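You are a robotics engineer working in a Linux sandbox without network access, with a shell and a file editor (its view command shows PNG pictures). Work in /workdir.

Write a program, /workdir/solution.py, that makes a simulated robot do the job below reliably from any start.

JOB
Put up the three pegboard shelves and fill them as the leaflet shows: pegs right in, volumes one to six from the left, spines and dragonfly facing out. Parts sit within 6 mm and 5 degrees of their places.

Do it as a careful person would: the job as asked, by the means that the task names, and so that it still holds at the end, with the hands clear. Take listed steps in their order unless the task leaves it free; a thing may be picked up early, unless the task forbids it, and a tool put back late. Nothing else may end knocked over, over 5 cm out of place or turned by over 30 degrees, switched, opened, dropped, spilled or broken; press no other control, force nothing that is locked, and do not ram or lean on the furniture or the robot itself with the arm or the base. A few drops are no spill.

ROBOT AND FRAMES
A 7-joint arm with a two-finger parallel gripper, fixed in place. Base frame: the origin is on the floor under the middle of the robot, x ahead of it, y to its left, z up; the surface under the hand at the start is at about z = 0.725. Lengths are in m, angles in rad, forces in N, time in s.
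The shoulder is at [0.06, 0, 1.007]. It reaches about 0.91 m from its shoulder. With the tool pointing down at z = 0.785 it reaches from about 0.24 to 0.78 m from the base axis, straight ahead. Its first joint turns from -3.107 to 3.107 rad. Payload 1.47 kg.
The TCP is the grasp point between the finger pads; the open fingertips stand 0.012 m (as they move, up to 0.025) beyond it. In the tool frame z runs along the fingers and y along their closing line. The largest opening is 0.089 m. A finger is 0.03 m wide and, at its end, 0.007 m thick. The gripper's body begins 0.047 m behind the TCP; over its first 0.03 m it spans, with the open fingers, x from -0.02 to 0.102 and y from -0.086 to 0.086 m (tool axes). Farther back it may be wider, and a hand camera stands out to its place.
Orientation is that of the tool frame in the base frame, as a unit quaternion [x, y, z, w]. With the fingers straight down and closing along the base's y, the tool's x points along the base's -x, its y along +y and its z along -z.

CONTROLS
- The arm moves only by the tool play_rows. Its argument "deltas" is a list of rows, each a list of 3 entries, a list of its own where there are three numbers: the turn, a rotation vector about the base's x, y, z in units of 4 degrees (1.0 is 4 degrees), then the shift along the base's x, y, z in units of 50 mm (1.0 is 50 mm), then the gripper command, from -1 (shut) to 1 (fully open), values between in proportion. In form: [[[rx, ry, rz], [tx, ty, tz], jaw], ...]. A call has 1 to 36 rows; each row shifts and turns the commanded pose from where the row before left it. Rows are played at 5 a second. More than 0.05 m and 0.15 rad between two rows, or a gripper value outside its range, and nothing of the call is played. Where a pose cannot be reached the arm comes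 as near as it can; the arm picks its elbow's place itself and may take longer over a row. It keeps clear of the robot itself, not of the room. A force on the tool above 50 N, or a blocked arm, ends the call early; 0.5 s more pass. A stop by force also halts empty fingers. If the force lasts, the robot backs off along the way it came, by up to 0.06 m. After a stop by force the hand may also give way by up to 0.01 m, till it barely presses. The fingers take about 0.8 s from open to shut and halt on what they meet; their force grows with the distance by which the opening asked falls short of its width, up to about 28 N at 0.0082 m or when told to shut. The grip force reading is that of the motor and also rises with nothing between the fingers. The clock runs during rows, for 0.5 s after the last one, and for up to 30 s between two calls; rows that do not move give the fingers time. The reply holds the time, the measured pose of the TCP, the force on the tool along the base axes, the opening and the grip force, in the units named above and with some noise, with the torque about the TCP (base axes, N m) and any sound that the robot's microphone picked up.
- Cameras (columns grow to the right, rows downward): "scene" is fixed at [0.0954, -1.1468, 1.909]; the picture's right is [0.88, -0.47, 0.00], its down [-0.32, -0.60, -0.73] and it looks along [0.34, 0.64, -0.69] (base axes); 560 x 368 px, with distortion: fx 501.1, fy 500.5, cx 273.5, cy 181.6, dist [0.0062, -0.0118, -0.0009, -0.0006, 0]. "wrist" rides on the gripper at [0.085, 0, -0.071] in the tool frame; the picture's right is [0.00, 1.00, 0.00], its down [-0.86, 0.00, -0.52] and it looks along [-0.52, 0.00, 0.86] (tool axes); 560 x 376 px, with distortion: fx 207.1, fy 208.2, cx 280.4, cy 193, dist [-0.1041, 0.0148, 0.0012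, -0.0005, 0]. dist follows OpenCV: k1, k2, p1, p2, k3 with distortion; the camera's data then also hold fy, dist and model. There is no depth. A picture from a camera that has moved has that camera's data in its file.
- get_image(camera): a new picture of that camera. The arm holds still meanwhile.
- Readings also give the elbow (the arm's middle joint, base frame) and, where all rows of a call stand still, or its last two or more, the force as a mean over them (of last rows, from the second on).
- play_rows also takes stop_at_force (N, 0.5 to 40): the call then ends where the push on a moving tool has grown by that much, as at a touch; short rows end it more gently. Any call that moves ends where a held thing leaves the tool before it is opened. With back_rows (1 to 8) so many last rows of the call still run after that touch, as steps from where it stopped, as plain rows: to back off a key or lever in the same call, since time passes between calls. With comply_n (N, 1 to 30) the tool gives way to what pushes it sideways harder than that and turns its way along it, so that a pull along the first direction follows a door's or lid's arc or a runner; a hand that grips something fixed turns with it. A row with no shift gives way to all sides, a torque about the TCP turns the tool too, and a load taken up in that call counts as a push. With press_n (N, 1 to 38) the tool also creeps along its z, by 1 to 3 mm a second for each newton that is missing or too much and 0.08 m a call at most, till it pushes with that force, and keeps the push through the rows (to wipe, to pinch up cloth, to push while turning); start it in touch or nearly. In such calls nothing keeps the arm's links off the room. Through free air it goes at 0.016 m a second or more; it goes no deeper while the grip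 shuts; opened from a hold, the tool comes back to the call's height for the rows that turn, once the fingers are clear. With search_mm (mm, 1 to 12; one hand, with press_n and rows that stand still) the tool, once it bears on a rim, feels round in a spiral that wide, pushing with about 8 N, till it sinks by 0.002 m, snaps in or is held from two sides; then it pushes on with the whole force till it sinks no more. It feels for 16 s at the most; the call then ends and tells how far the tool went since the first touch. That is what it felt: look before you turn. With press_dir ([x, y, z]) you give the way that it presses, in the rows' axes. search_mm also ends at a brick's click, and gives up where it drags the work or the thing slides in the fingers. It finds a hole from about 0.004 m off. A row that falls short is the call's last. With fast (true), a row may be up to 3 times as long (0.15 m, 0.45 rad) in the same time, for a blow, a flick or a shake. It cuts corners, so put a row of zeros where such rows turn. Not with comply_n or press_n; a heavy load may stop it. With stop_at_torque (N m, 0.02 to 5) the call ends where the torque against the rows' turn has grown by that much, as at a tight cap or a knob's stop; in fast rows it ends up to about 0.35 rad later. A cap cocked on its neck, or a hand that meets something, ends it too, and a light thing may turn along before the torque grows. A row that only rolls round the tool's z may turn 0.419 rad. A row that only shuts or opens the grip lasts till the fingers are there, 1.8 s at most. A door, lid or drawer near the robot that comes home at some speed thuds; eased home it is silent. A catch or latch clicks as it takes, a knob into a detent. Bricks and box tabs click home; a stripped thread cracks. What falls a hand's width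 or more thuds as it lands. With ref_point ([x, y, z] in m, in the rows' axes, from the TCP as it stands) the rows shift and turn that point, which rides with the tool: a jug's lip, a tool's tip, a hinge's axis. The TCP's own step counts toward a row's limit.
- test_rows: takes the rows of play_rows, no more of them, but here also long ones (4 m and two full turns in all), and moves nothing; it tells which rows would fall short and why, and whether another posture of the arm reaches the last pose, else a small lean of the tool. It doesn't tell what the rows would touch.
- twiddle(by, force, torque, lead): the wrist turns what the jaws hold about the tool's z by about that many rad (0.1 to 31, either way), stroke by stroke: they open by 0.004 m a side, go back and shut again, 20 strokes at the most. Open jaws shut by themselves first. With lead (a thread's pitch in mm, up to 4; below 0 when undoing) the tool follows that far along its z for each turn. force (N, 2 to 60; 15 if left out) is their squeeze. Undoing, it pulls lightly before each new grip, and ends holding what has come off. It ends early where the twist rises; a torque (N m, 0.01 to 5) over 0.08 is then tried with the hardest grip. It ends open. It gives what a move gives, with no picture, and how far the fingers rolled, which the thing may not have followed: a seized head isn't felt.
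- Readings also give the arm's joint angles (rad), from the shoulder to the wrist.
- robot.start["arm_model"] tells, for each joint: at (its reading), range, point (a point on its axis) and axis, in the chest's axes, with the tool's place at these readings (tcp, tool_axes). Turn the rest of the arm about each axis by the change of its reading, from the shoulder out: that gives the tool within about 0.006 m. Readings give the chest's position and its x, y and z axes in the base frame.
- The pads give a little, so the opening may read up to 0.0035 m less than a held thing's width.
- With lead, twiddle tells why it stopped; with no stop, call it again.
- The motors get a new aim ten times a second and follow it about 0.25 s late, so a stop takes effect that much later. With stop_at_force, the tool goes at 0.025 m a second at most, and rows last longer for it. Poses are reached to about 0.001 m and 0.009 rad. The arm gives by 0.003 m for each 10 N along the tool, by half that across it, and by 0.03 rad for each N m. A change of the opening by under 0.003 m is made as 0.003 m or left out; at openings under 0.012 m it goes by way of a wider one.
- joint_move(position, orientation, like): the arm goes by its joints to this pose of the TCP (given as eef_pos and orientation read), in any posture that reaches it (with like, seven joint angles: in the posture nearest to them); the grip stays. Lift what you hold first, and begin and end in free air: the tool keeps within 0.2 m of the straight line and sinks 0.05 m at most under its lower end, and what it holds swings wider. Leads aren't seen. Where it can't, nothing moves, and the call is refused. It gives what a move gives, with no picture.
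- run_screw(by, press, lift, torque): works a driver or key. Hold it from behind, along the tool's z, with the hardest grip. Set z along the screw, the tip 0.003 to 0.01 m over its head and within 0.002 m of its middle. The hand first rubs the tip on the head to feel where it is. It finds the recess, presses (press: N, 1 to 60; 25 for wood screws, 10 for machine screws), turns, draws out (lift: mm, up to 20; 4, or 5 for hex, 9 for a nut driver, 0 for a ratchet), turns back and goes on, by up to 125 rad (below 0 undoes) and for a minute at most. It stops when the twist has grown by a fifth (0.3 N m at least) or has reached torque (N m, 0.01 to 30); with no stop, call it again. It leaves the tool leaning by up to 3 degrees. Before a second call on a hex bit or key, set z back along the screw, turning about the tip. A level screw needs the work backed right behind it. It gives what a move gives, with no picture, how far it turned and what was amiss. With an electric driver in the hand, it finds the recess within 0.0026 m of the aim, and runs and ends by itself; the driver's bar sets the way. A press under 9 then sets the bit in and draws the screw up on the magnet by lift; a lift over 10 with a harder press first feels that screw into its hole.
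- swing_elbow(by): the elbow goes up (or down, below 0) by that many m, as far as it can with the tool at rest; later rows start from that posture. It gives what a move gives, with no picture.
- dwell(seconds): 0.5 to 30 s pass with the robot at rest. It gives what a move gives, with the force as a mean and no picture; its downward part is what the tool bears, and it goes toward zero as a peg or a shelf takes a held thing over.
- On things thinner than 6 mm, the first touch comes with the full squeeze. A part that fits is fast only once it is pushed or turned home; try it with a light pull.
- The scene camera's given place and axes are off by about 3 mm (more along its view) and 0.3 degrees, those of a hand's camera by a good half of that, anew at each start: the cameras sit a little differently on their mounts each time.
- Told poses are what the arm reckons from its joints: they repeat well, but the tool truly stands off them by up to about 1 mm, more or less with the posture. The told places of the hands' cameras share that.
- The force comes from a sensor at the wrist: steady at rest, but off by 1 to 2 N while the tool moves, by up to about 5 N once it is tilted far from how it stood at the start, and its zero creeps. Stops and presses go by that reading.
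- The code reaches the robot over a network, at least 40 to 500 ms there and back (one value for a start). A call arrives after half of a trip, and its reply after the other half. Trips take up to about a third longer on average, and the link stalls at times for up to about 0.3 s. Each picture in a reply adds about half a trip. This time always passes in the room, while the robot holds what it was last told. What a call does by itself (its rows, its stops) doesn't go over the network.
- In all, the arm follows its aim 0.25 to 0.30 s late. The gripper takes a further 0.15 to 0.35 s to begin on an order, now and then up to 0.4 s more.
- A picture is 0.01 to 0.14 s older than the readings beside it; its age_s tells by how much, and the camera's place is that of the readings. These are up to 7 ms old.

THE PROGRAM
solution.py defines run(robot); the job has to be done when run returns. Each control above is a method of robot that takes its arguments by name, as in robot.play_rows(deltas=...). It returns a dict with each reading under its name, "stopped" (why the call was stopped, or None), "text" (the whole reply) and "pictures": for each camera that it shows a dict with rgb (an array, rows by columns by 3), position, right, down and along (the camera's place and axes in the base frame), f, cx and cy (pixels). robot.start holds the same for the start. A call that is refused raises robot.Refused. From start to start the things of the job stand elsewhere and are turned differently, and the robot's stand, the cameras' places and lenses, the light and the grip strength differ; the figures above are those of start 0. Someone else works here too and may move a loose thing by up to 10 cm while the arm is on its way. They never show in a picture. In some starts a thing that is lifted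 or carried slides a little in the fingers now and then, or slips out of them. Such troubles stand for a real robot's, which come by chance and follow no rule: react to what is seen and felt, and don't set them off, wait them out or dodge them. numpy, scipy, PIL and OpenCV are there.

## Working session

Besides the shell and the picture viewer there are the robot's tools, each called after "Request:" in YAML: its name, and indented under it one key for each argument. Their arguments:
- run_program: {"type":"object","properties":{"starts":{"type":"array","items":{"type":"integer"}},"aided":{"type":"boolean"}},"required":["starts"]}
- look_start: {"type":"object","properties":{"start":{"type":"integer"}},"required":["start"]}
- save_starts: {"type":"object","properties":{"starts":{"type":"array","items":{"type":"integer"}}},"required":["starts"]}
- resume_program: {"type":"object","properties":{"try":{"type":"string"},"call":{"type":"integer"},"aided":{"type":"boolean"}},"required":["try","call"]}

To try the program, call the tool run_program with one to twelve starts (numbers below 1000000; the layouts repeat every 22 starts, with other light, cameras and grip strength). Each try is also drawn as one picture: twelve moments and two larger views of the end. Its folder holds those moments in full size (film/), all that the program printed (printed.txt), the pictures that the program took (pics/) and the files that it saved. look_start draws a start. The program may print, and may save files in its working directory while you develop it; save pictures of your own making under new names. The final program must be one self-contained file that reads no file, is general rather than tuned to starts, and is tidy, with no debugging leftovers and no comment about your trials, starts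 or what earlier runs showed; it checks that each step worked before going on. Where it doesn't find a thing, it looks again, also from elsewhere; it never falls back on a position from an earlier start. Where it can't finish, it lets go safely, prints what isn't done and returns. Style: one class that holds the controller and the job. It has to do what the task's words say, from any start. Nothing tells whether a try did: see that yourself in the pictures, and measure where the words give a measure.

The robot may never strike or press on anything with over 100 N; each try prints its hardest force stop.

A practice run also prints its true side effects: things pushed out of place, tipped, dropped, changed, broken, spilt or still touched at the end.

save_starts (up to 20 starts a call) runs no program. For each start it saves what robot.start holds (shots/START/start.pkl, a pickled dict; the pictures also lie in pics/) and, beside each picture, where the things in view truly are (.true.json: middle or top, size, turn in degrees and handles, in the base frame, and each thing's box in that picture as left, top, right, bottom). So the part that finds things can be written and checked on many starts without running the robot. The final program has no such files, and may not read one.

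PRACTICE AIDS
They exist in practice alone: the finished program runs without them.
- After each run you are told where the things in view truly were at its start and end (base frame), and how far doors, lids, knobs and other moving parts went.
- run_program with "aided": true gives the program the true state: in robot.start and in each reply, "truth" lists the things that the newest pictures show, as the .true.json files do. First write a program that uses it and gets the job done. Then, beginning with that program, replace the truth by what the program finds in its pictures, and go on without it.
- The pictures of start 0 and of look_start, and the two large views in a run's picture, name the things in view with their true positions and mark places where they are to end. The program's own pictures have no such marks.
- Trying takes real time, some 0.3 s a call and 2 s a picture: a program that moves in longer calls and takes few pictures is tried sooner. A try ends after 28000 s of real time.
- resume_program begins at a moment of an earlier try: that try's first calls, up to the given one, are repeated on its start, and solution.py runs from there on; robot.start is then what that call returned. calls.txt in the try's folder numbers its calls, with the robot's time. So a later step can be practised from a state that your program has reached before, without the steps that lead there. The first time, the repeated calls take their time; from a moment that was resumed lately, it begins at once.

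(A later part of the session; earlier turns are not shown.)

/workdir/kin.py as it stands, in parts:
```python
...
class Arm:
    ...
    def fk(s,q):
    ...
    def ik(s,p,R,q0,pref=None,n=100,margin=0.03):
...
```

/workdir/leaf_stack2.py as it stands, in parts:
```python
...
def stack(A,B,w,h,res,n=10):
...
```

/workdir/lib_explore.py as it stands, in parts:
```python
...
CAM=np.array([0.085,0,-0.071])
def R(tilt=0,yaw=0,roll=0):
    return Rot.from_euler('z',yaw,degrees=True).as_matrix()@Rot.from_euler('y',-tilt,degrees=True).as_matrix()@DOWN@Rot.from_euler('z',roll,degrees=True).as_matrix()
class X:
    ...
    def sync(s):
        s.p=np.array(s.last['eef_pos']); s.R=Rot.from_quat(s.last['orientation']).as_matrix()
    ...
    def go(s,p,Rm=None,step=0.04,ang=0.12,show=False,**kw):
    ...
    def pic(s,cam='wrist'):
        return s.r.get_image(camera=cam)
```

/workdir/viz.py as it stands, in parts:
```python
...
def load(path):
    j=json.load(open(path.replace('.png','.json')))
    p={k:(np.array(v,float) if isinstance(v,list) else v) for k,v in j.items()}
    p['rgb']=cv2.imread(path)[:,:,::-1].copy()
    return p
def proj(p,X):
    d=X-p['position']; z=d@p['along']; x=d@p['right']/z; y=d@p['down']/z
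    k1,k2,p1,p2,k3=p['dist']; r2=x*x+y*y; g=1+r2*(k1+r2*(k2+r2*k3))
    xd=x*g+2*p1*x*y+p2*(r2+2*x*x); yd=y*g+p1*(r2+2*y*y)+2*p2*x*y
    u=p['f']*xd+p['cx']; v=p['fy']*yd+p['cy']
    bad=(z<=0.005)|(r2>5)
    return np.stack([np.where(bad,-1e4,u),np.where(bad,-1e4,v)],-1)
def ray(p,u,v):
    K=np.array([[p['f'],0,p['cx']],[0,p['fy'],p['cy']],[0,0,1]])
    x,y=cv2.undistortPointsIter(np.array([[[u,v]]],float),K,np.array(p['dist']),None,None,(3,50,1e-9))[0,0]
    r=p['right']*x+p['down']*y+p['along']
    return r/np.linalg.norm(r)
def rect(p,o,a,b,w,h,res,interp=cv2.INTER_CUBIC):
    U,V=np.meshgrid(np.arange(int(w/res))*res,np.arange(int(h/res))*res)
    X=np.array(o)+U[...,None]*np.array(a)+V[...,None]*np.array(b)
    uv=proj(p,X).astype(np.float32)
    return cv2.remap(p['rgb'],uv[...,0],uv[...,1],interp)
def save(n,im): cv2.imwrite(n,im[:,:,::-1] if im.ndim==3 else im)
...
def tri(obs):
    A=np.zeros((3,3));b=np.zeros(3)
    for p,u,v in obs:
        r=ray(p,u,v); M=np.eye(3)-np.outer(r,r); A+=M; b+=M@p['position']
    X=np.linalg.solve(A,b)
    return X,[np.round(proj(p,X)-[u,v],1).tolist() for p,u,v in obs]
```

View /workdir/tmp/hand.png

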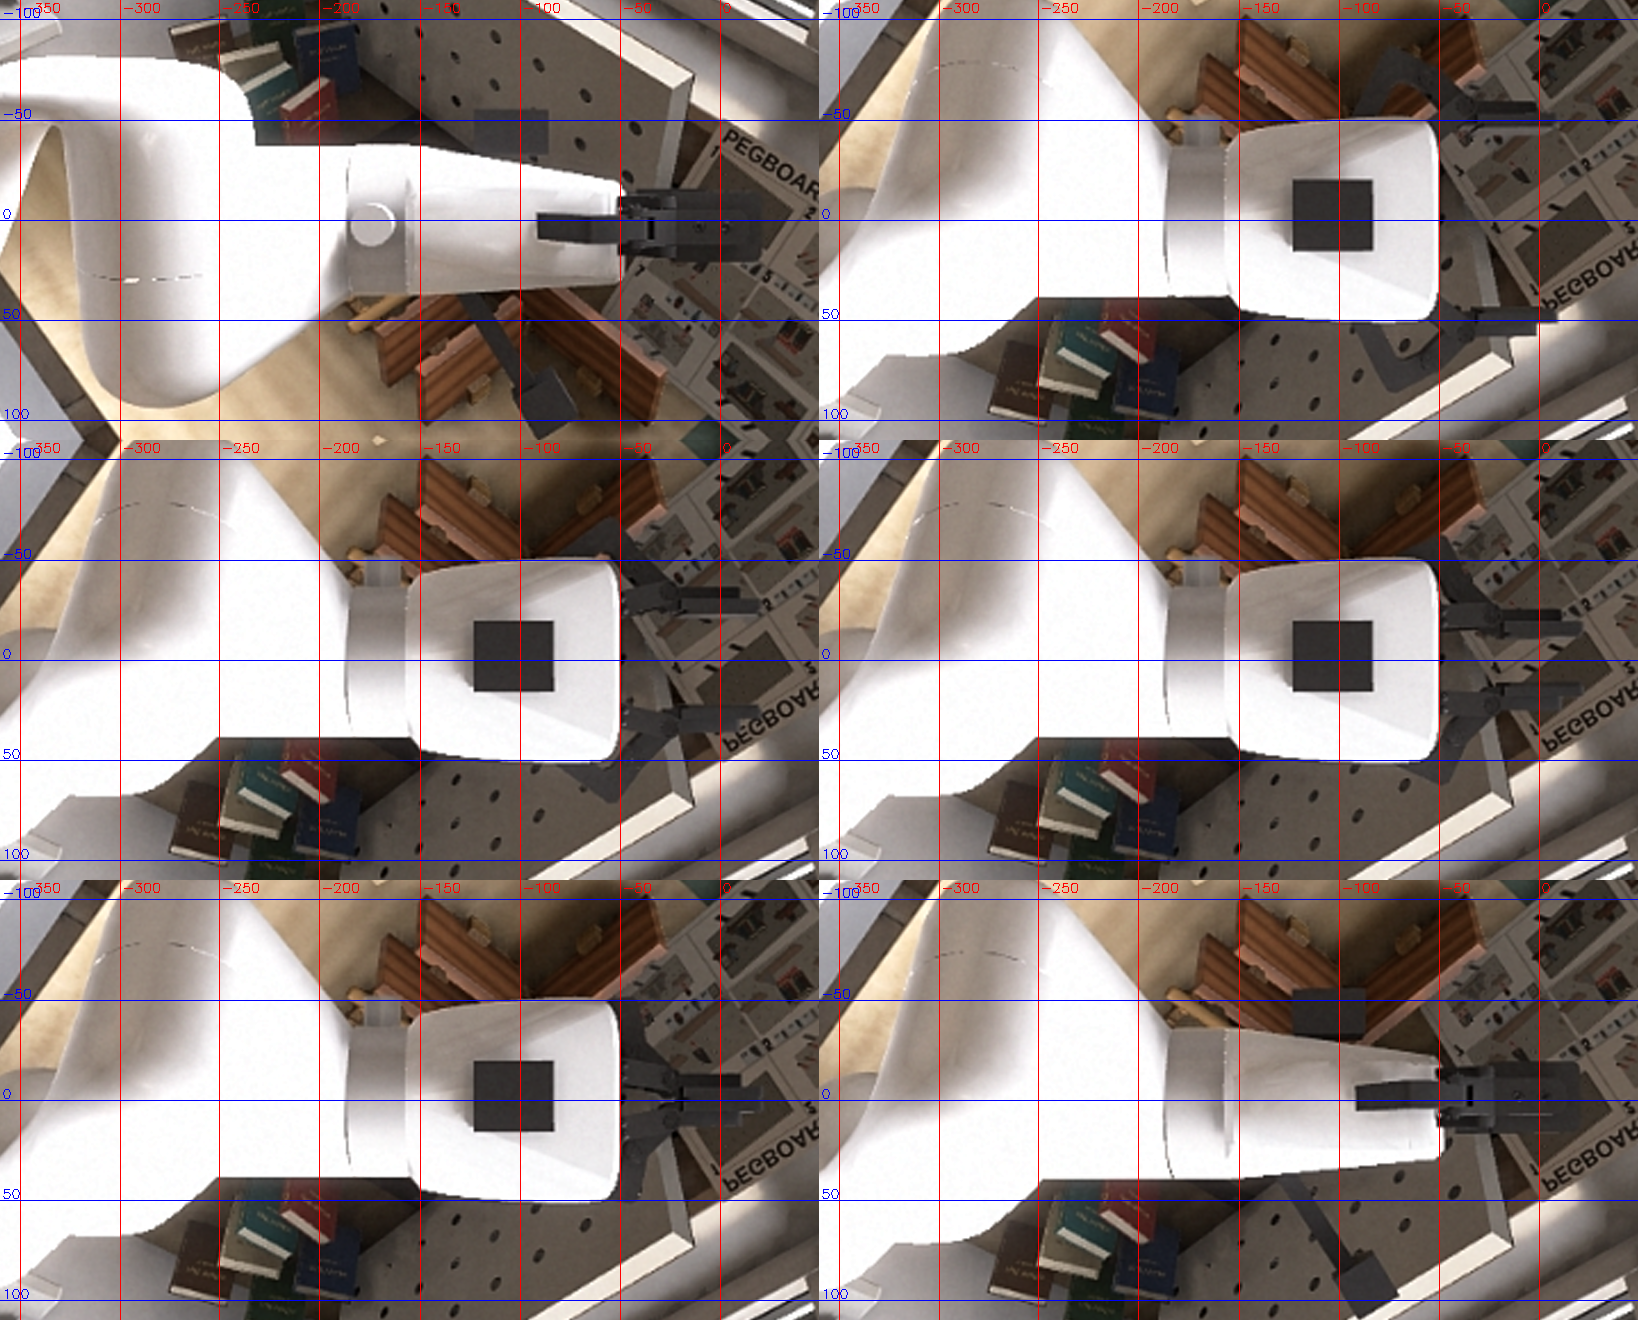

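```bash
cd /workdir
grep refused runs/007_start73/printed.txt; python3 - <<'E'
from kin import *
import re
np.set_printoptions(precision=3,suppress=True,linewidth=150)
a=Arm(pickle.load(open('shots/73/start.pkl','rb')))
L=open('runs/007_start73/printed.txt').read().split('\n')
prev=None;E=[]
for l in L:
    m=[x for x in re.findall(r'\[([-\d., e]+)\]',l) if x.count(',')==6]
    if not m or l[0]=='T': continue
    q=np.array(eval(m[0]))
    if l.startswith('go') and prev is not None and np.abs(q-prev).max()>0.1:
        p0,R0=a.fk(prev)[:2]; p1,R1=a.fk(q)[:2]; rv=Rot.from_matrix(R1@R0.T).as_rotvec(); x=prev
        for t in np.linspace(0,1,12)[1:]:
            x,e=a.ik(p0+t*(p1-p0),Rot.from_rotvec(rv*t).as_matrix()@R0,x,margin=0)
        E.append((np.abs(x-q).max(),np.linalg.norm(a.fk(x)[2][3]-a.fk(q)[2][3]),np.linalg.norm(a.fk(x)[2][4]-a.fk(q)[2][4])))
    prev=q
E=np.array(E); print(len(E),np.percentile(E,[50,75,90,100],axis=0))
E
python3 - <<'E'
from viz import *
from leaf_stack2 import *
from scipy.spatial.transform import Rotation as Rot
def adj(p,v=np.array([0.0018,-0.0001,0.0007,-0.001,0.0008,0.0017])):
    q=dict(p); M=np.stack([p['right'],p['down'],p['along']],1)
    q['position']=p['position']+M@v[:3]; M=M@Rot.from_rotvec(v[3:]).as_matrix()
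    q['right'],q['down'],q['along']=M.T; return q
L=lambda n: adj(load(f'runs/007_start73/pics/{n}_wrist.png'))
np.set_printoptions(precision=4,suppress=True)
print('hole',tri([(L('200'),1381-1120,875-752),(L('215'),824-560,1331-1128)]))
def onz(p,u,v,z): r=ray(p,u,v); return p['position']+r*(z-p['position'][2])/r[2]
s=1680/1652
print('wall',onz(L('321'),92*s,1720*s-4*376,.725),onz(L('321'),97*s,1485*s-4*376,.725), 'edge',onz(L('321'),160*s,1745*s-4*376,.725))
print('pegboard foot',onz(L('215'),675-560,1233-1128,.725),onz(L('215'),1000-560,1262-1128,.725))
def ortho(p,z,x0,x1,y0,y1,res):
    im=rect(p,[x1,y1,z],[0,-1,0],[-1,0,0],y1-y0,x1-x0,res); im=(np.clip(im/np.percentile(im,98),0,1)**.8*255).astype(np.uint8)
    for x in np.arange(np.ceil(x0*50),x1*50)/50: v=int((x1-x)/res); cv2.line(im,(0,v),(12,v),(255,0,0)); cv2.putText(im,f'{x:.2f}',(14,v+4),0,.4,(255,0,0))
    for y in np.arange(np.ceil(y0*50),y1*50)/50: u=int((y1-y)/res); cv2.line(im,(u,0),(u,12),(255,0,0)); cv2.putText(im,f'{y:.2f}',(u-14,24),0,.4,(255,0,0))
    return im
def front(p,x,y0,y1,z0,z1,res):
    im=rect(p,[x,y1,z1],[0,-1,0],[0,0,-1],y1-y0,z1-z0,res); im=(np.clip(im/np.percentile(im,98),0,1)**.8*255).astype(np.uint8)
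    for z in np.arange(np.ceil(z0*100),z1*100)/100: v=int((z1-z)/res); cv2.line(im,(0,v),(12,v),(255,0,0)); cv2.putText(im,f'{z:.2f}',(14,v+4),0,.4,(255,0,0))
    for y in np.arange(np.ceil(y0*50),y1*50)/50: u=int((y1-y)/res); cv2.line(im,(u,0),(u,12),(255,0,0)); cv2.putText(im,f'{y:.2f}',(u-14,24),0,.4,(255,0,0))
    return im
a=ortho(L('183'),.742,.46,.64,-.07,.13,.0003); b=ortho(L('134'),.836,.46,.64,-.31,-.11,.0003); c=front(L('191'),.508,-.12,.08,.715,.785,.00015)
W=a.shape[1]+b.shape[1]
save('tmp/a.png',np.vstack([np.hstack([a,b]),cv2.resize(c,(W,c.shape[0]))]))
E
```

```text
refused it found no way there; nothing moved
refused it found no way there; nothing moved
147 [[0.014 0.001 0.   ]
 [0.025 0.002 0.001]
 [0.037 0.004 0.001]
 [1.4   0.152 0.127]]
hole (array([0.8177, 0.011 , 0.8897]), [[0.4, -0.1], [-0.2, -0.1]])
wall [0.1993 0.5456 0.725 ] [0.4895 0.5457 0.725 ] edge [0.1964 0.4397 0.725 ]
pegboard foot [ 0.8258 -0.2876  0.725 ] [0.8286 0.3143 0.725 ]
```

View /workdir/tmp/a.png

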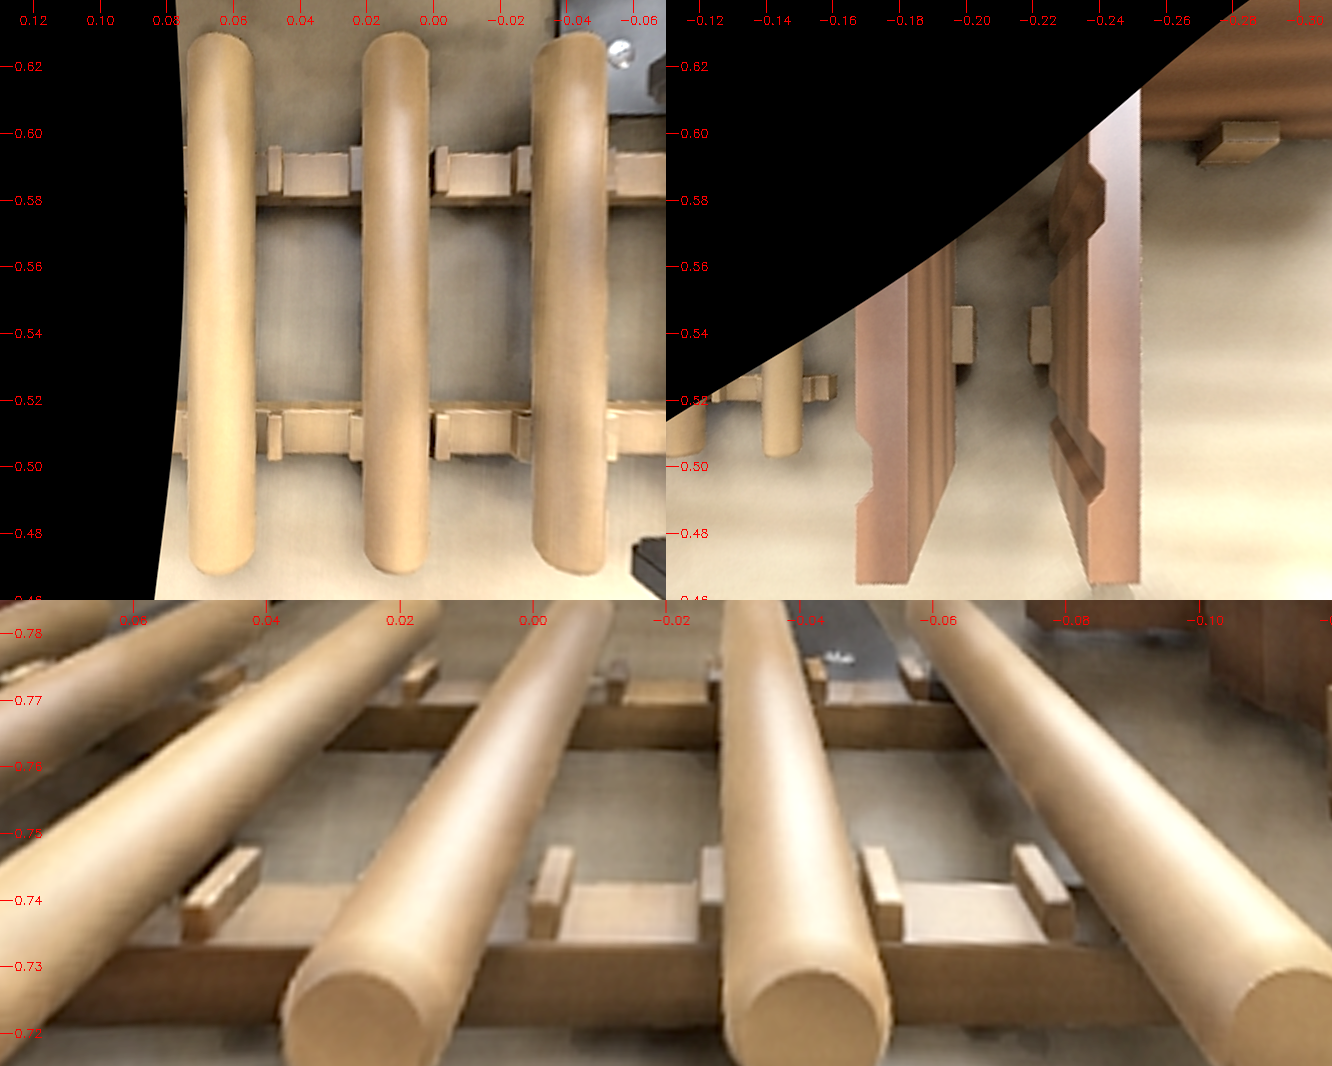

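```bash
cd /workdir
cat lib_explore.py > solution.py; cat >> solution.py <<'E'
def run(robot):
    x=X(robot)
    dy=[t for t in robot.start['truth'] if t['name'].startswith('long')][0]['centre'][1]+0.33
    def pose(c,Rm): return np.array(c)-Rm@CAM,Rm
    def jm(p,Rm,like):
        x.last=robot.joint_move(position=list(map(float,p)),orientation=list(map(float,Rot.from_matrix(Rm).as_quat())),like=like); x.sync()
    jm(*pose([0.5,0,1.2],R(60,0,180)),[0,-0.3,0,1.8,0,1.0,0]); x.pic()
    for c,Rm in [([0.56,dy+0.15,1.1],R(45,15,100)),([0.62,dy,1.13],R(60,0,180)),([0.56,dy-0.15,1.1],R(45,-15,260))]:
        x.go(*pose(c,Rm),step=0.05,ang=0.14); x.pic()
    for i,y in enumerate((-0.33,-0.1,0.13,0.33)):
        for cx in (0.72,0.55,0.38)[::1-2*(i%2)]:
            x.go(*pose([cx,dy+y,1.11],R(25,0,180)),step=0.05,ang=0.14); x.pic()
E
```

```text
(no output)
```

Request:
run_program:
  starts: [0,1,2,3,4,5,6,7,8,9,10,11]
  aided: true

```text
start 0: the program ran to its end; ended at 39 s after 32 calls; force stops 0; side effects: none; picture: runs/008_start0/film.png
truly, at the start (base frame, m): oak peg middle [0.55, 0.108, 0.746], turned -90.0 degrees; oak peg middle [0.55, 0.062, 0.746], turned -90.0 degrees; short walnut board middle [0.54, -0.225, 0.783], turned 0.0 degrees; oak peg middle [0.55, 0.012, 0.746], turned -90.0 degrees; oak peg middle [0.55, -0.038, 0.746], turned -90.0 degrees; long walnut board middle [0.66, -0.33, 0.783], turned -90.0 degrees; oak peg middle [0.55, -0.088, 0.746], turned -90.0 degrees; oak peg middle [0.55, -0.142, 0.746], turned -90.0 degrees; short walnut board middle [0.54, -0.295, 0.783], turned 0.0 degrees; blue pocket volume middle [0.635, 0.259, 0.79], turned -91.0 degrees; green pocket volume middle [0.75, 0.36, 0.79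], turned -71.0 degrees; red pocket volume middle [0.597, 0.164, 0.79], turned -87.0 degrees; cream pocket volume middle [0.568, 0.312, 0.79], turned -102.0 degrees; teal pocket volume middle [0.545, 0.208, 0.79], turned -88.0 degrees; brown pocket volume middle [0.625, 0.412, 0.79], turned -99.0 degrees; small black bookend middle [0.467, 0.432, 0.765], turned -43.0 degrees
truly, at the end (base frame, m): oak peg middle [0.55, 0.108, 0.746], turned -90.0 degrees; oak peg middle [0.55, 0.062, 0.746], turned -90.0 degrees; short walnut board middle [0.54, -0.225, 0.783], turned 0.0 degrees; oak peg middle [0.55, 0.012, 0.746], turned -90.0 degrees; oak peg middle [0.55, -0.038, 0.746], turned -90.0 degrees; long walnut board middle [0.66, -0.33, 0.783], turned -90.0 degrees; oak peg middle [0.55, -0.088, 0.746], turned -90.0 degrees; oak peg middle [0.55, -0.142, 0.746], turned -90.0 degrees; short walnut board middle [0.54, -0.295, 0.783], turned 0.0 degrees; blue pocket volume middle [0.635, 0.259, 0.79], turned -91.0 degrees; green pocket volume middle [0.75, 0.36, 0.79], turned -71.0 degrees; red pocket volume middle [0.597, 0.164, 0.79], turned -87.0 degrees; cream pocket volume middle [0.568, 0.312, 0.79], turned -102.0 degrees; teal pocket volume middle [0.545, 0.208, 0.79], turned -88.0 degrees; brown pocket volume middle [0.625, 0.412, 0.79], turned -99.0 degrees; small black bookend middle [0.467, 0.432, 0.765], turned -43.0 degrees
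go [0.62  0.079 1.039] -> [0.6201 0.0786 1.0394] rot err 0.3 [1.463, -0.431, -1.321, 2.26, -0.874, 0.297, -0.913] [0.6, 0.7, 0.0] 7.7
go [ 0.639 -0.     1.021] -> [ 6.386e-01 -1.000e-04  1.021e+00] rot err 0.44 [1.033, 0.012, -1.052, 2.471, -0.066, -0.387, 0.066] [0.4, 0.9, -0.4] 10.9
go [ 0.62  -0.079  1.039] -> [ 0.6217 -0.0786  1.0399] rot err 0.17 [0.243, 0.169, -0.332, 1.696, 2.969, -0.518, -1.433] [0.5, 0.5, -1.0] 14.2
go [ 0.673 -0.33   1.01 ] -> [ 0.6563 -0.2532  1.0181] rot err 29.1 [-0.653, 1.03, 0.883, 0.44, 2.566, -1.274, -2.964] [0.4, 0.4, -0.1] 17.0
go [ 0.503 -0.33   1.01 ] -> [ 0.5101 -0.3243  1.009 ] rot err 1.38 [-1.323, 1.379, 2.068, 1.325, 1.618, -1.651, -3.056] [0.0, 0.2, -0.5] 19.6
go [ 0.333 -0.33   1.01 ] -> [ 0.3332 -0.3298  1.0109] rot err 0.23 [-1.951, 1.372, 2.128, 1.888, 1.934, -1.581, -3.06] [0.2, 0.5, -0.5] 22.0
go [ 0.333 -0.1    1.01 ] -> [ 0.3329 -0.1006  1.0102] rot err 0.21 [-1.99, 1.093, 2.403, 2.461, 2.211, -1.3, -2.4] [0.2, 0.6, -0.5] 24.6
go [ 0.503 -0.1    1.01 ] -> [ 0.5033 -0.1007  1.0095] rot err 0.18 [-1.431, 0.869, 1.88, 1.929, 2.066, -1.206, -2.485] [-0.1, 0.6, -0.6] 26.5
go [ 0.673 -0.1    1.01 ] -> [ 0.6726 -0.0994  1.0092] rot err 0.17 [-0.579, 1.08, 1.487, 0.815, 1.88, -1.424, -2.878] [0.6, 0.2, -0.6] 28.3
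go [0.673 0.13  1.01 ] -> [0.6728 0.1302 1.0102] rot err 0.31 [-0.017, 1.082, 1.349, 0.616, 1.787, -1.489, -2.553] [0.0, 0.9, -1.0] 30.2
go [0.503 0.13  1.01 ] -> [0.5028 0.1297 1.0103] rot err 0.31 [-0.792, 0.592, 1.667, 1.88, 2.129, -1.166, -1.981] [0.6, 0.5, -0.4] 32.1
go [0.333 0.13  1.01 ] -> [0.3328 0.1309 1.01  ] rot err 0.24 [-1.272, 0.651, 2.421, 2.405, 2.253, -1.237, -1.607] [0.3, 0.4, -0.5] 34.5
go [0.333 0.33  1.01 ] -> [0.3319 0.33   1.0089] rot err 0.36 [-1.122, -0.272, 2.072, 1.759, 2.998, -1.009, -2.089] [0.1, 0.6, -0.4] 36.2
go [0.503 0.33  1.01 ] -> [0.5037 0.3299 1.01  ] rot err 0.24 [-2.135, -0.564, 2.754, 1.178, 3.063, -1.098, -2.412] [-0.3, 1.0, -0.2] 37.8
go [0.673 0.33  1.01 ] -> [0.5756 0.329  1.0092] rot err 0.26 [-2.428, -1.004, 2.927, 0.391, 3.072, -1.4, -2.51] [-0.1, 0.3, -1.2] 39.2

start 1: the program ran to its end; ended at 41 s after 32 calls; force stops 0; side effects: none; picture: runs/008_start1/film.png
truly, at the start (base frame, m): oak peg middle [0.55, 0.108, 0.746], turned -90.0 degrees; oak peg middle [0.55, 0.062, 0.746], turned -90.0 degrees; short walnut board middle [0.54, -0.225, 0.783], turned 0.0 degrees; oak peg middle [0.55, 0.012, 0.746], turned -90.0 degrees; oak peg middle [0.55, -0.038, 0.746], turned -90.0 degrees; long walnut board middle [0.66, -0.33, 0.783], turned -90.0 degrees; oak peg middle [0.55, -0.088, 0.746], turned -90.0 degrees; oak peg middle [0.55, -0.142, 0.746], turned -90.0 degrees; short walnut board middle [0.54, -0.295, 0.783], turned 0.0 degrees; blue pocket volume middle [0.74, 0.334, 0.79], turned -98.0 degrees; green pocket volume middle [0.543, 0.435, 0.79], turned -130.0 degrees; red pocket volume middle [0.695, 0.04, 0.79], turned -61.0 degrees; cream pocket volume middle [0.736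, 0.232, 0.79], turned -117.0 degrees; teal pocket volume middle [0.628, 0.265, 0.79], turned -98.0 degrees; brown pocket volume middle [0.547, 0.349, 0.79], turned -87.0 degrees; small black bookend middle [0.352, 0.373, 0.765], turned -82.0 degrees
truly, at the end (base frame, m): oak peg middle [0.55, 0.108, 0.746], turned -90.0 degrees; oak peg middle [0.55, 0.062, 0.746], turned -90.0 degrees; short walnut board middle [0.54, -0.225, 0.783], turned 0.0 degrees; oak peg middle [0.55, 0.012, 0.746], turned -90.0 degrees; oak peg middle [0.55, -0.038, 0.746], turned -90.0 degrees; long walnut board middle [0.66, -0.33, 0.783], turned -90.0 degrees; oak peg middle [0.55, -0.088, 0.746], turned -90.0 degrees; oak peg middle [0.55, -0.142, 0.746], turned -90.0 degrees; short walnut board middle [0.54, -0.295, 0.783], turned 0.0 degrees; blue pocket volume middle [0.74, 0.334, 0.79], turned -98.0 degrees; green pocket volume middle [0.543, 0.435, 0.79], turned -130.0 degrees; red pocket volume middle [0.695, 0.04, 0.79], turned -61.0 degrees; cream pocket volume middle [0.736, 0.232, 0.79], turned -117.0 degrees; teal pocket volume middle [0.628, 0.265, 0.79], turned -98.0 degrees; brown pocket volume middle [0.547, 0.349, 0.79], turned -87.0 degrees; small black bookend middle [0.352, 0.373, 0.765], turned -82.0 degrees
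go [0.62  0.079 1.039] -> [0.6204 0.0789 1.039 ] rot err 0.34 [1.461, -0.428, -1.326, 2.264, -0.887, 0.279, -0.901] [-0.2, -0.6, 0.1] 7.8
go [ 0.639 -0.     1.021] -> [6.3740e-01 3.0000e-04 1.0206e+00] rot err 0.28 [0.991, 0.009, -1.002, 2.477, -0.035, -0.393, 0.037] [0.0, -0.3, -0.1] 11.2
go [ 0.62  -0.079  1.039] -> [ 0.6214 -0.0789  1.0413] rot err 0.27 [0.255, 0.166, -0.351, 1.696, 2.985, -0.518, -1.447] [-0.2, -0.2, 0.0] 14.6
go [ 0.673 -0.33   1.01 ] -> [ 0.6563 -0.2539  1.0181] rot err 28.74 [-0.679, 1.03, 0.97, 0.471, 2.489, -1.271, -2.948] [0.5, 0.0, 0.3] 17.6
go [ 0.503 -0.33   1.01 ] -> [ 0.5091 -0.325   1.0105] rot err 1.33 [-1.326, 1.381, 2.073, 1.323, 1.621, -1.651, -3.065] [0.4, 0.1, -0.5] 19.5
go [ 0.333 -0.33   1.01 ] -> [ 0.3325 -0.3305  1.0093] rot err 0.46 [-1.96, 1.368, 2.122, 1.894, 1.934, -1.574, -3.06] [0.0, -0.5, 0.0] 21.3
go [ 0.333 -0.1    1.01 ] -> [ 0.3328 -0.0995  1.0086] rot err 0.44 [-1.998, 1.08, 2.403, 2.463, 2.218, -1.29, -2.405] [-0.1, -0.1, 0.2] 23.5
go [ 0.503 -0.1    1.01 ] -> [ 0.5036 -0.1004  1.0108] rot err 0.29 [-1.428, 0.852, 1.869, 1.916, 2.084, -1.203, -2.494] [0.4, 0.1, 0.1] 25.3
go [ 0.673 -0.1    1.01 ] -> [ 0.672  -0.0999  1.009 ] rot err 0.4 [-0.581, 1.077, 1.478, 0.815, 1.888, -1.421, -2.885] [-0.3, -0.8, -0.1] 27.1
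go [0.673 0.13  1.01 ] -> [0.6736 0.1286 1.01  ] rot err 0.54 [-0.065, 1.063, 1.346, 0.703, 1.805, -1.463, -2.512] [-0.2, -0.2, 0.0] 29.9
go [0.503 0.13  1.01 ] -> [0.5027 0.1297 1.0096] rot err 0.26 [-0.796, 0.59, 1.663, 1.876, 2.142, -1.159, -1.997] [-0.1, -0.6, -0.1] 31.9
go [0.333 0.13  1.01 ] -> [0.3333 0.1307 1.0097] rot err 0.26 [-1.285, 0.644, 2.423, 2.4, 2.262, -1.227, -1.627] [0.1, -0.1, 0.0] 33.9
go [0.333 0.33  1.01 ] -> [0.3325 0.3312 1.009 ] rot err 0.51 [-1.143, -0.283, 2.093, 1.747, 2.998, -1.018, -2.08] [-0.2, -0.3, -0.2] 35.9
go [0.503 0.33  1.01 ] -> [0.5022 0.3307 1.0107] rot err 0.36 [-2.128, -0.559, 2.751, 1.187, 3.061, -1.094, -2.405] [0.0, -0.4, 0.1] 38.5
go [0.673 0.33  1.01 ] -> [0.5748 0.33   1.0093] rot err 0.12 [-2.433, -1.019, 2.946, 0.36, 3.056, -1.415, -2.51] [-0.1, -0.1, 0.3] 40.3

start 2: the program ran to its end; ended at 56 s after 32 calls; force stops 0; side effects: none; picture: runs/008_start2/film.png
truly, at the start (base frame, m): oak peg middle [0.55, 0.158, 0.746], turned -90.0 degrees; oak peg middle [0.55, 0.112, 0.746], turned -90.0 degrees; short walnut board middle [0.54, -0.175, 0.783], turned 0.0 degrees; oak peg middle [0.55, 0.062, 0.746], turned -90.0 degrees; oak peg middle [0.55, 0.012, 0.746], turned -90.0 degrees; long walnut board middle [0.66, -0.28, 0.783], turned -90.0 degrees; oak peg middle [0.55, -0.038, 0.746], turned -90.0 degrees; oak peg middle [0.55, -0.092, 0.746], turned -90.0 degrees; short walnut board middle [0.54, -0.245, 0.783], turned 0.0 degrees; blue pocket volume middle [0.694, 0.321, 0.79], turned -86.0 degrees; green pocket volume middle [0.65, 0.499, 0.79], turned -111.0 degrees; red pocket volume middle [0.616, 0.208, 0.79], turned -99.0 degrees; cream pocket volume middle [0.578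, 0.336, 0.79], turned -90.0 degrees; teal pocket volume middle [0.616, 0.263, 0.79], turned -103.0 degrees; brown pocket volume middle [0.718, 0.397, 0.79], turned -110.0 degrees; small black bookend middle [0.495, 0.269, 0.765], turned 100.0 degrees
truly, at the end (base frame, m): oak peg middle [0.55, 0.158, 0.746], turned -90.0 degrees; oak peg middle [0.55, 0.112, 0.746], turned -90.0 degrees; short walnut board middle [0.54, -0.175, 0.783], turned 0.0 degrees; oak peg middle [0.55, 0.062, 0.746], turned -90.0 degrees; oak peg middle [0.55, 0.012, 0.746], turned -90.0 degrees; long walnut board middle [0.66, -0.28, 0.783], turned -90.0 degrees; oak peg middle [0.55, -0.038, 0.746], turned -90.0 degrees; oak peg middle [0.55, -0.092, 0.746], turned -90.0 degrees; short walnut board middle [0.54, -0.245, 0.783], turned 0.0 degrees; blue pocket volume middle [0.694, 0.321, 0.79], turned -86.0 degrees; green pocket volume middle [0.65, 0.499, 0.79], turned -111.0 degrees; red pocket volume middle [0.616, 0.208, 0.79], turned -99.0 degrees; cream pocket volume middle [0.578, 0.336, 0.79], turned -90.0 degrees; teal pocket volume middle [0.616, 0.263, 0.79], turned -103.0 degrees; brown pocket volume middle [0.718, 0.397, 0.79], turned -110.0 degrees; small black bookend middle [0.495, 0.269, 0.765], turned 100.0 degrees
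go [0.62  0.129 1.039] -> [0.6196 0.1293 1.0396] rot err 0.43 [1.48, -0.265, -1.269, 2.255, -0.696, 0.23, -0.922] [0.4, 0.2, -1.0] 8.6
go [0.639 0.05  1.021] -> [0.639  0.0509 1.0193] rot err 0.41 [0.112, 0.033, 0.127, 2.419, 0.557, -0.396, -0.398] [0.8, 1.1, -1.9] 13.0
go [ 0.62  -0.029  1.039] -> [ 0.6201 -0.0292  1.0409] rot err 0.15 [-0.016, 0.159, 0.159, 1.733, 2.574, -0.581, -0.977] [0.4, 0.5, -1.1] 17.4
go [ 0.673 -0.28   1.01 ] -> [ 0.6603 -0.2284  1.0152] rot err 19.6 [-0.649, 1.089, 1.286, 0.469, 2.145, -1.361, -2.988] [0.4, 0.3, -1.0] 21.4
go [ 0.503 -0.28   1.01 ] -> [ 0.5037 -0.2795  1.0094] rot err 0.23 [-1.496, 0.972, 1.681, 1.499, 2.128, -1.267, -3.063] [0.4, 0.4, -0.9] 24.3
go [ 0.333 -0.28   1.01 ] -> [ 0.3325 -0.2794  1.0108] rot err 0.39 [-2.14, 1.11, 2.068, 2.044, 2.171, -1.312, -3.06] [0.3, 0.1, -0.7] 26.8
go [ 0.333 -0.05   1.01 ] -> [ 0.3336 -0.0513  1.0105] rot err 0.49 [-2.173, 0.845, 2.538, 2.461, 2.431, -1.089, -2.454] [0.4, 0.4, -0.7] 30.2
go [ 0.503 -0.05   1.01 ] -> [ 0.5022 -0.0497  1.0088] rot err 0.23 [-1.468, 0.483, 1.747, 1.916, 2.442, -0.953, -2.637] [0.4, 0.2, -0.6] 33.5
go [ 0.673 -0.05   1.01 ] -> [ 0.6726 -0.0508  1.0102] rot err 0.23 [-0.508, 0.942, 1.222, 0.901, 2.122, -1.306, -2.805] [0.4, 0.3, -0.7] 36.8
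go [0.673 0.18  1.01 ] -> [0.6719 0.1472 1.0081] rot err 0.24 [0.094, 1.096, 1.265, 0.469, 1.829, -1.489, -2.604] [0.3, 0.4, -0.8] 39.8
go [0.503 0.18  1.01 ] -> [0.5045 0.1803 1.0096] rot err 0.12 [-0.496, 0.456, 1.368, 1.754, 2.278, -1.098, -2.019] [0.3, 0.3, -0.6] 43.3
go [0.333 0.18  1.01 ] -> [0.3326 0.1793 1.01  ] rot err 0.12 [-1.272, 0.429, 2.414, 2.283, 2.372, -1.126, -1.653] [0.3, 0.3, -0.8] 46.0
go [0.333 0.38  1.01 ] -> [0.3325 0.38   1.0102] rot err 0.51 [-1.414, -0.389, 2.4, 1.546, 3.002, -1.082, -2.042] [0.5, 0.3, -0.7] 49.4
go [0.503 0.38  1.01 ] -> [0.503  0.3794 1.0088] rot err 0.17 [-2.159, -0.763, 2.822, 0.848, 3.053, -1.244, -2.342] [0.9, 0.4, -1.2] 52.0
go [0.673 0.38  1.01 ] -> [0.5286 0.3807 1.0091] rot err 0.17 [-2.286, -1.0, 2.878, 0.407, 3.072, -1.422, -2.393] [0.4, 0.2, -0.8] 54.8

start 3: the program ran to its end; ended at 45 s after 32 calls; force stops 0; side effects: none; picture: runs/008_start3/film.png
truly, at the start (base frame, m): oak peg middle [0.55, 0.008, 0.746], turned -90.0 degrees; oak peg middle [0.55, -0.038, 0.746], turned -90.0 degrees; short walnut board middle [0.54, -0.325, 0.783], turned 0.0 degrees; oak peg middle [0.55, -0.088, 0.746], turned -90.0 degrees; oak peg middle [0.55, -0.138, 0.746], turned -90.0 degrees; long walnut board middle [0.66, -0.43, 0.783], turned -90.0 degrees; oak peg middle [0.55, -0.188, 0.746], turned -90.0 degrees; oak peg middle [0.55, -0.242, 0.746], turned -90.0 degrees; short walnut board middle [0.54, -0.395, 0.783], turned 0.0 degrees; blue pocket volume middle [0.614, 0.153, 0.79], turned -93.0 degrees; green pocket volume middle [0.642, 0.322, 0.79], turned -94.0 degrees; red pocket volume middle [0.739, 0.106, 0.79], turned -53.0 degrees; cream pocket volume middle [0.552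, 0.206, 0.79], turned -75.0 degrees; teal pocket volume middle [0.585, 0.061, 0.79], turned -72.0 degrees; brown pocket volume middle [0.611, 0.273, 0.79], turned -85.0 degrees; small black bookend middle [0.432, 0.233, 0.765], turned -110.0 degrees
truly, at the end (base frame, m): oak peg middle [0.55, 0.008, 0.746], turned -90.0 degrees; oak peg middle [0.55, -0.038, 0.746], turned -90.0 degrees; short walnut board middle [0.54, -0.325, 0.783], turned 0.0 degrees; oak peg middle [0.55, -0.088, 0.746], turned -90.0 degrees; oak peg middle [0.55, -0.138, 0.746], turned -90.0 degrees; long walnut board middle [0.66, -0.43, 0.783], turned -90.0 degrees; oak peg middle [0.55, -0.188, 0.746], turned -90.0 degrees; oak peg middle [0.55, -0.242, 0.746], turned -90.0 degrees; short walnut board middle [0.54, -0.395, 0.783], turned 0.0 degrees; blue pocket volume middle [0.614, 0.153, 0.79], turned -93.0 degrees; green pocket volume middle [0.642, 0.322, 0.79], turned -94.0 degrees; red pocket volume middle [0.739, 0.106, 0.79], turned -53.0 degrees; cream pocket volume middle [0.552, 0.206, 0.79], turned -75.0 degrees; teal pocket volume middle [0.585, 0.061, 0.79], turned -72.0 degrees; brown pocket volume middle [0.611, 0.273, 0.79], turned -85.0 degrees; small black bookend middle [0.432, 0.233, 0.765], turned -110.0 degrees
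go [ 0.62  -0.021  1.039] -> [ 0.62   -0.0201  1.039 ] rot err 0.64 [1.391, -0.719, -1.365, 2.231, -1.014, 0.45, -1.056] [-0.3, -0.1, 0.1] 6.8
go [ 0.639 -0.1    1.021] -> [ 0.6389 -0.1012  1.0214] rot err 0.28 [1.55, -0.208, -1.806, 2.412, -0.358, -0.346, 0.033] [-0.3, -0.3, 0.1] 10.5
go [ 0.62  -0.179  1.039] -> [ 0.6201 -0.179   1.0397] rot err 0.22 [0.443, -0.066, -0.752, 2.257, -0.002, 0.147, 1.337] [-0.6, -0.1, 0.0] 14.1
go [ 0.673 -0.43   1.01 ] -> [ 0.673  -0.4286  1.0096] rot err 0.51 [-0.4, 0.857, -0.62, 0.887, 0.801, 1.232, -0.946] [0.2, 0.4, 0.3] 17.6
go [ 0.503 -0.43   1.01 ] -> [ 0.5027 -0.4307  1.0086] rot err 0.29 [-0.215, 0.365, -0.784, 1.662, 0.707, 1.045, -1.241] [0.3, 0.0, -0.3] 19.9
go [ 0.333 -0.43   1.01 ] -> [ 0.3331 -0.4302  1.0105] rot err 0.12 [-0.241, -0.047, -0.901, 2.033, 0.431, 0.991, -1.353] [0.1, -0.4, -0.1] 22.1
go [ 0.333 -0.2    1.01 ] -> [ 0.3327 -0.2004  1.0089] rot err 0.17 [-0.405, -0.796, -0.34, 2.674, 0.038, 0.888, -0.707] [0.2, -0.2, -0.3] 24.4
go [ 0.503 -0.2    1.01 ] -> [ 0.5024 -0.1999  1.0109] rot err 0.12 [-0.187, -0.241, -0.284, 2.3, 0.201, 0.691, -0.606] [0.0, 0.1, 0.1] 27.2
go [ 0.673 -0.2    1.01 ] -> [ 0.6732 -0.2002  1.0081] rot err 0.23 [-0.138, 0.295, -0.244, 1.702, 0.321, 0.766, -0.552] [-0.2, 0.2, -0.2] 29.3
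go [0.673 0.03  1.01 ] -> [0.6743 0.0278 1.0106] rot err 0.24 [0.195, 0.169, -0.154, 1.871, 0.012, 0.665, 0.038] [0.0, -0.3, -0.1] 32.2
go [0.503 0.03  1.01 ] -> [0.5035 0.0325 1.0109] rot err 0.33 [0.194, -0.405, -0.105, 2.468, -0.126, 0.644, 0.178] [-0.1, -0.4, 0.4] 35.1
go [0.333 0.03  1.01 ] -> [0.333  0.0294 1.0085] rot err 0.44 [0.202, -1.168, -0.037, 2.876, -0.133, 1.0, 0.227] [-0.3, -0.2, 0.3] 37.0
go [0.333 0.23  1.01 ] -> [0.333  0.2297 1.0096] rot err 0.31 [0.307, -0.745, 0.483, 2.613, 0.051, 0.878, 0.707] [-0.3, -0.2, 0.1] 40.0
go [0.503 0.23  1.01 ] -> [0.5026 0.2301 1.0102] rot err 0.23 [0.035, -0.201, 0.492, 2.244, -0.194, 0.709, 0.661] [0.4, 0.1, 0.6] 41.9
go [0.673 0.23  1.01 ] -> [0.6729 0.2305 1.0093] rot err 0.26 [0.028, 0.358, 0.445, 1.632, -0.449, 0.826, 0.665] [-0.3, 0.0, 0.2] 44.0

start 4: the program ran to its end; ended at 42 s after 32 calls; force stops 0; side effects: none; picture: runs/008_start4/film.png
truly, at the start (base frame, m): oak peg middle [0.55, 0.158, 0.746], turned -90.0 degrees; oak peg middle [0.55, 0.112, 0.746], turned -90.0 degrees; short walnut board middle [0.54, -0.175, 0.783], turned 0.0 degrees; oak peg middle [0.55, 0.062, 0.746], turned -90.0 degrees; oak peg middle [0.55, 0.012, 0.746], turned -90.0 degrees; long walnut board middle [0.66, -0.28, 0.783], turned -90.0 degrees; oak peg middle [0.55, -0.038, 0.746], turned -90.0 degrees; oak peg middle [0.55, -0.092, 0.746], turned -90.0 degrees; short walnut board middle [0.54, -0.245, 0.783], turned 0.0 degrees; blue pocket volume middle [0.636, 0.318, 0.79], turned -88.0 degrees; green pocket volume middle [0.511, 0.408, 0.79], turned -104.0 degrees; red pocket volume middle [0.664, 0.211, 0.79], turned -91.0 degrees; cream pocket volume middle [0.63, 0.372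, 0.79], turned -92.0 degrees; teal pocket volume middle [0.587, 0.261, 0.79], turned -89.0 degrees; brown pocket volume middle [0.729, 0.452, 0.79], turned -85.0 degrees; small black bookend middle [0.491, 0.286, 0.765], turned -159.0 degrees
truly, at the end (base frame, m): oak peg middle [0.55, 0.158, 0.746], turned -90.0 degrees; oak peg middle [0.55, 0.112, 0.746], turned -90.0 degrees; short walnut board middle [0.54, -0.175, 0.783], turned 0.0 degrees; oak peg middle [0.55, 0.062, 0.746], turned -90.0 degrees; oak peg middle [0.55, 0.012, 0.746], turned -90.0 degrees; long walnut board middle [0.66, -0.28, 0.783], turned -90.0 degrees; oak peg middle [0.55, -0.038, 0.746], turned -90.0 degrees; oak peg middle [0.55, -0.092, 0.746], turned -90.0 degrees; short walnut board middle [0.54, -0.245, 0.783], turned 0.0 degrees; blue pocket volume middle [0.636, 0.318, 0.79], turned -88.0 degrees; green pocket volume middle [0.511, 0.408, 0.79], turned -104.0 degrees; red pocket volume middle [0.664, 0.211, 0.79], turned -91.0 degrees; cream pocket volume middle [0.63, 0.372, 0.79], turned -92.0 degrees; teal pocket volume middle [0.587, 0.261, 0.79], turned -89.0 degrees; brown pocket volume middle [0.729, 0.452, 0.79], turned -85.0 degrees; small black bookend middle [0.491, 0.286, 0.765], turned -159.0 degrees
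go [0.62  0.129 1.039] -> [0.6197 0.13   1.0411] rot err 0.34 [1.464, -0.26, -1.253, 2.255, -0.702, 0.229, -0.916] [-0.1, 0.1, -0.1] 7.9
go [0.639 0.05  1.021] -> [0.6391 0.0492 1.0203] rot err 0.32 [0.532, 0.031, -0.312, 2.428, 0.496, -0.394, -0.337] [-0.1, 0.0, 0.2] 11.6
go [ 0.62  -0.029  1.039] -> [ 0.6203 -0.03    1.0397] rot err 0.11 [0.302, 0.162, -0.211, 1.724, 2.705, -0.555, -1.087] [-0.1, -0.1, 0.1] 14.8
go [ 0.673 -0.28   1.01 ] -> [ 0.6605 -0.225   1.0153] rot err 20.67 [-0.586, 1.023, 0.82, 0.433, 2.594, -1.299, -3.061] [0.0, 0.2, 0.0] 17.8
go [ 0.503 -0.28   1.01 ] -> [ 0.504  -0.2792  1.0095] rot err 0.27 [-1.491, 0.986, 1.693, 1.497, 2.11, -1.279, -3.054] [-0.2, 0.2, -0.2] 20.4
go [ 0.333 -0.28   1.01 ] -> [ 0.3327 -0.2816  1.01  ] rot err 0.24 [-2.133, 1.119, 2.061, 2.032, 2.173, -1.319, -3.065] [-0.1, 0.1, 0.1] 22.8
go [ 0.333 -0.05   1.01 ] -> [ 0.3324 -0.0503  1.0103] rot err 0.07 [-2.169, 0.848, 2.545, 2.468, 2.428, -1.093, -2.447] [-0.5, -0.4, 0.3] 25.4
go [ 0.503 -0.05   1.01 ] -> [ 0.5027 -0.0491  1.0098] rot err 0.21 [-1.461, 0.468, 1.735, 1.909, 2.457, -0.951, -2.646] [-0.4, -0.3, 0.1] 27.8
go [ 0.673 -0.05   1.01 ] -> [ 0.6731 -0.0494  1.0099] rot err 0.31 [-0.501, 0.949, 1.227, 0.89, 2.117, -1.312, -2.806] [-0.2, -0.1, -0.3] 29.8
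go [0.673 0.18  1.01 ] -> [0.6724 0.1497 1.0093] rot err 0.18 [0.101, 1.08, 1.199, 0.473, 1.888, -1.47, -2.604] [-0.1, -0.1, 0.0] 31.8
go [0.503 0.18  1.01 ] -> [0.5022 0.1798 1.0092] rot err 0.13 [-0.377, 0.314, 1.131, 1.74, 2.468, -1.004, -2.157] [-0.1, -0.1, 0.1] 33.9
go [0.333 0.18  1.01 ] -> [0.3333 0.1799 1.0092] rot err 0.29 [0.045, -0.356, 0.632, 2.201, 3.054, -0.89, -2.417] [0.1, -0.2, 0.1] 35.5
go [0.333 0.38  1.01 ] -> [0.3335 0.3798 1.0101] rot err 0.21 [0.496, 0.438, 0.942, 1.607, 2.325, -1.283, -1.511] [0.0, 0.0, 0.1] 38.1
go [0.503 0.38  1.01 ] -> [0.502  0.3797 1.0095] rot err 0.58 [0.504, 0.84, 0.88, 0.935, 2.135, -1.417, -1.946] [-0.1, 0.1, -0.3] 39.7
go [0.673 0.38  1.01 ] -> [0.5329 0.3788 1.0096] rot err 0.23 [0.59, 1.1, 1.243, 0.51, 1.698, -1.614, -2.117] [-0.1, -0.1, 0.0] 42.1

start 5: the program ran to its end; ended at 36 s after 32 calls; force stops 0; side effects: none; picture: runs/008_start5/film.png
truly, at the start (base frame, m): oak peg middle [0.55, 0.058, 0.746], turned -90.0 degrees; oak peg middle [0.55, 0.012, 0.746], turned -90.0 degrees; short walnut board middle [0.54, -0.275, 0.783], turned 0.0 degrees; oak peg middle [0.55, -0.038, 0.746], turned -90.0 degrees; oak peg middle [0.55, -0.088, 0.746], turned -90.0 degrees; long walnut board middle [0.66, -0.38, 0.783], turned -90.0 degrees; oak peg middle [0.55, -0.138, 0.746], turned -90.0 degrees; oak peg middle [0.55, -0.192, 0.746], turned -90.0 degrees; short walnut board middle [0.54, -0.345, 0.783], turned 0.0 degrees; blue pocket volume middle [0.717, 0.213, 0.79], turned -109.0 degrees; green pocket volume middle [0.516, 0.333, 0.79], turned -103.0 degrees; red pocket volume middle [0.691, 0.116, 0.79], turned -91.0 degrees; cream pocket volume middle [0.595, 0.252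, 0.79], turned -108.0 degrees; teal pocket volume middle [0.527, 0.141, 0.79], turned -91.0 degrees; brown pocket volume middle [0.675, 0.349, 0.79], turned -126.0 degrees; small black bookend middle [0.505, 0.211, 0.765], turned 94.0 degrees
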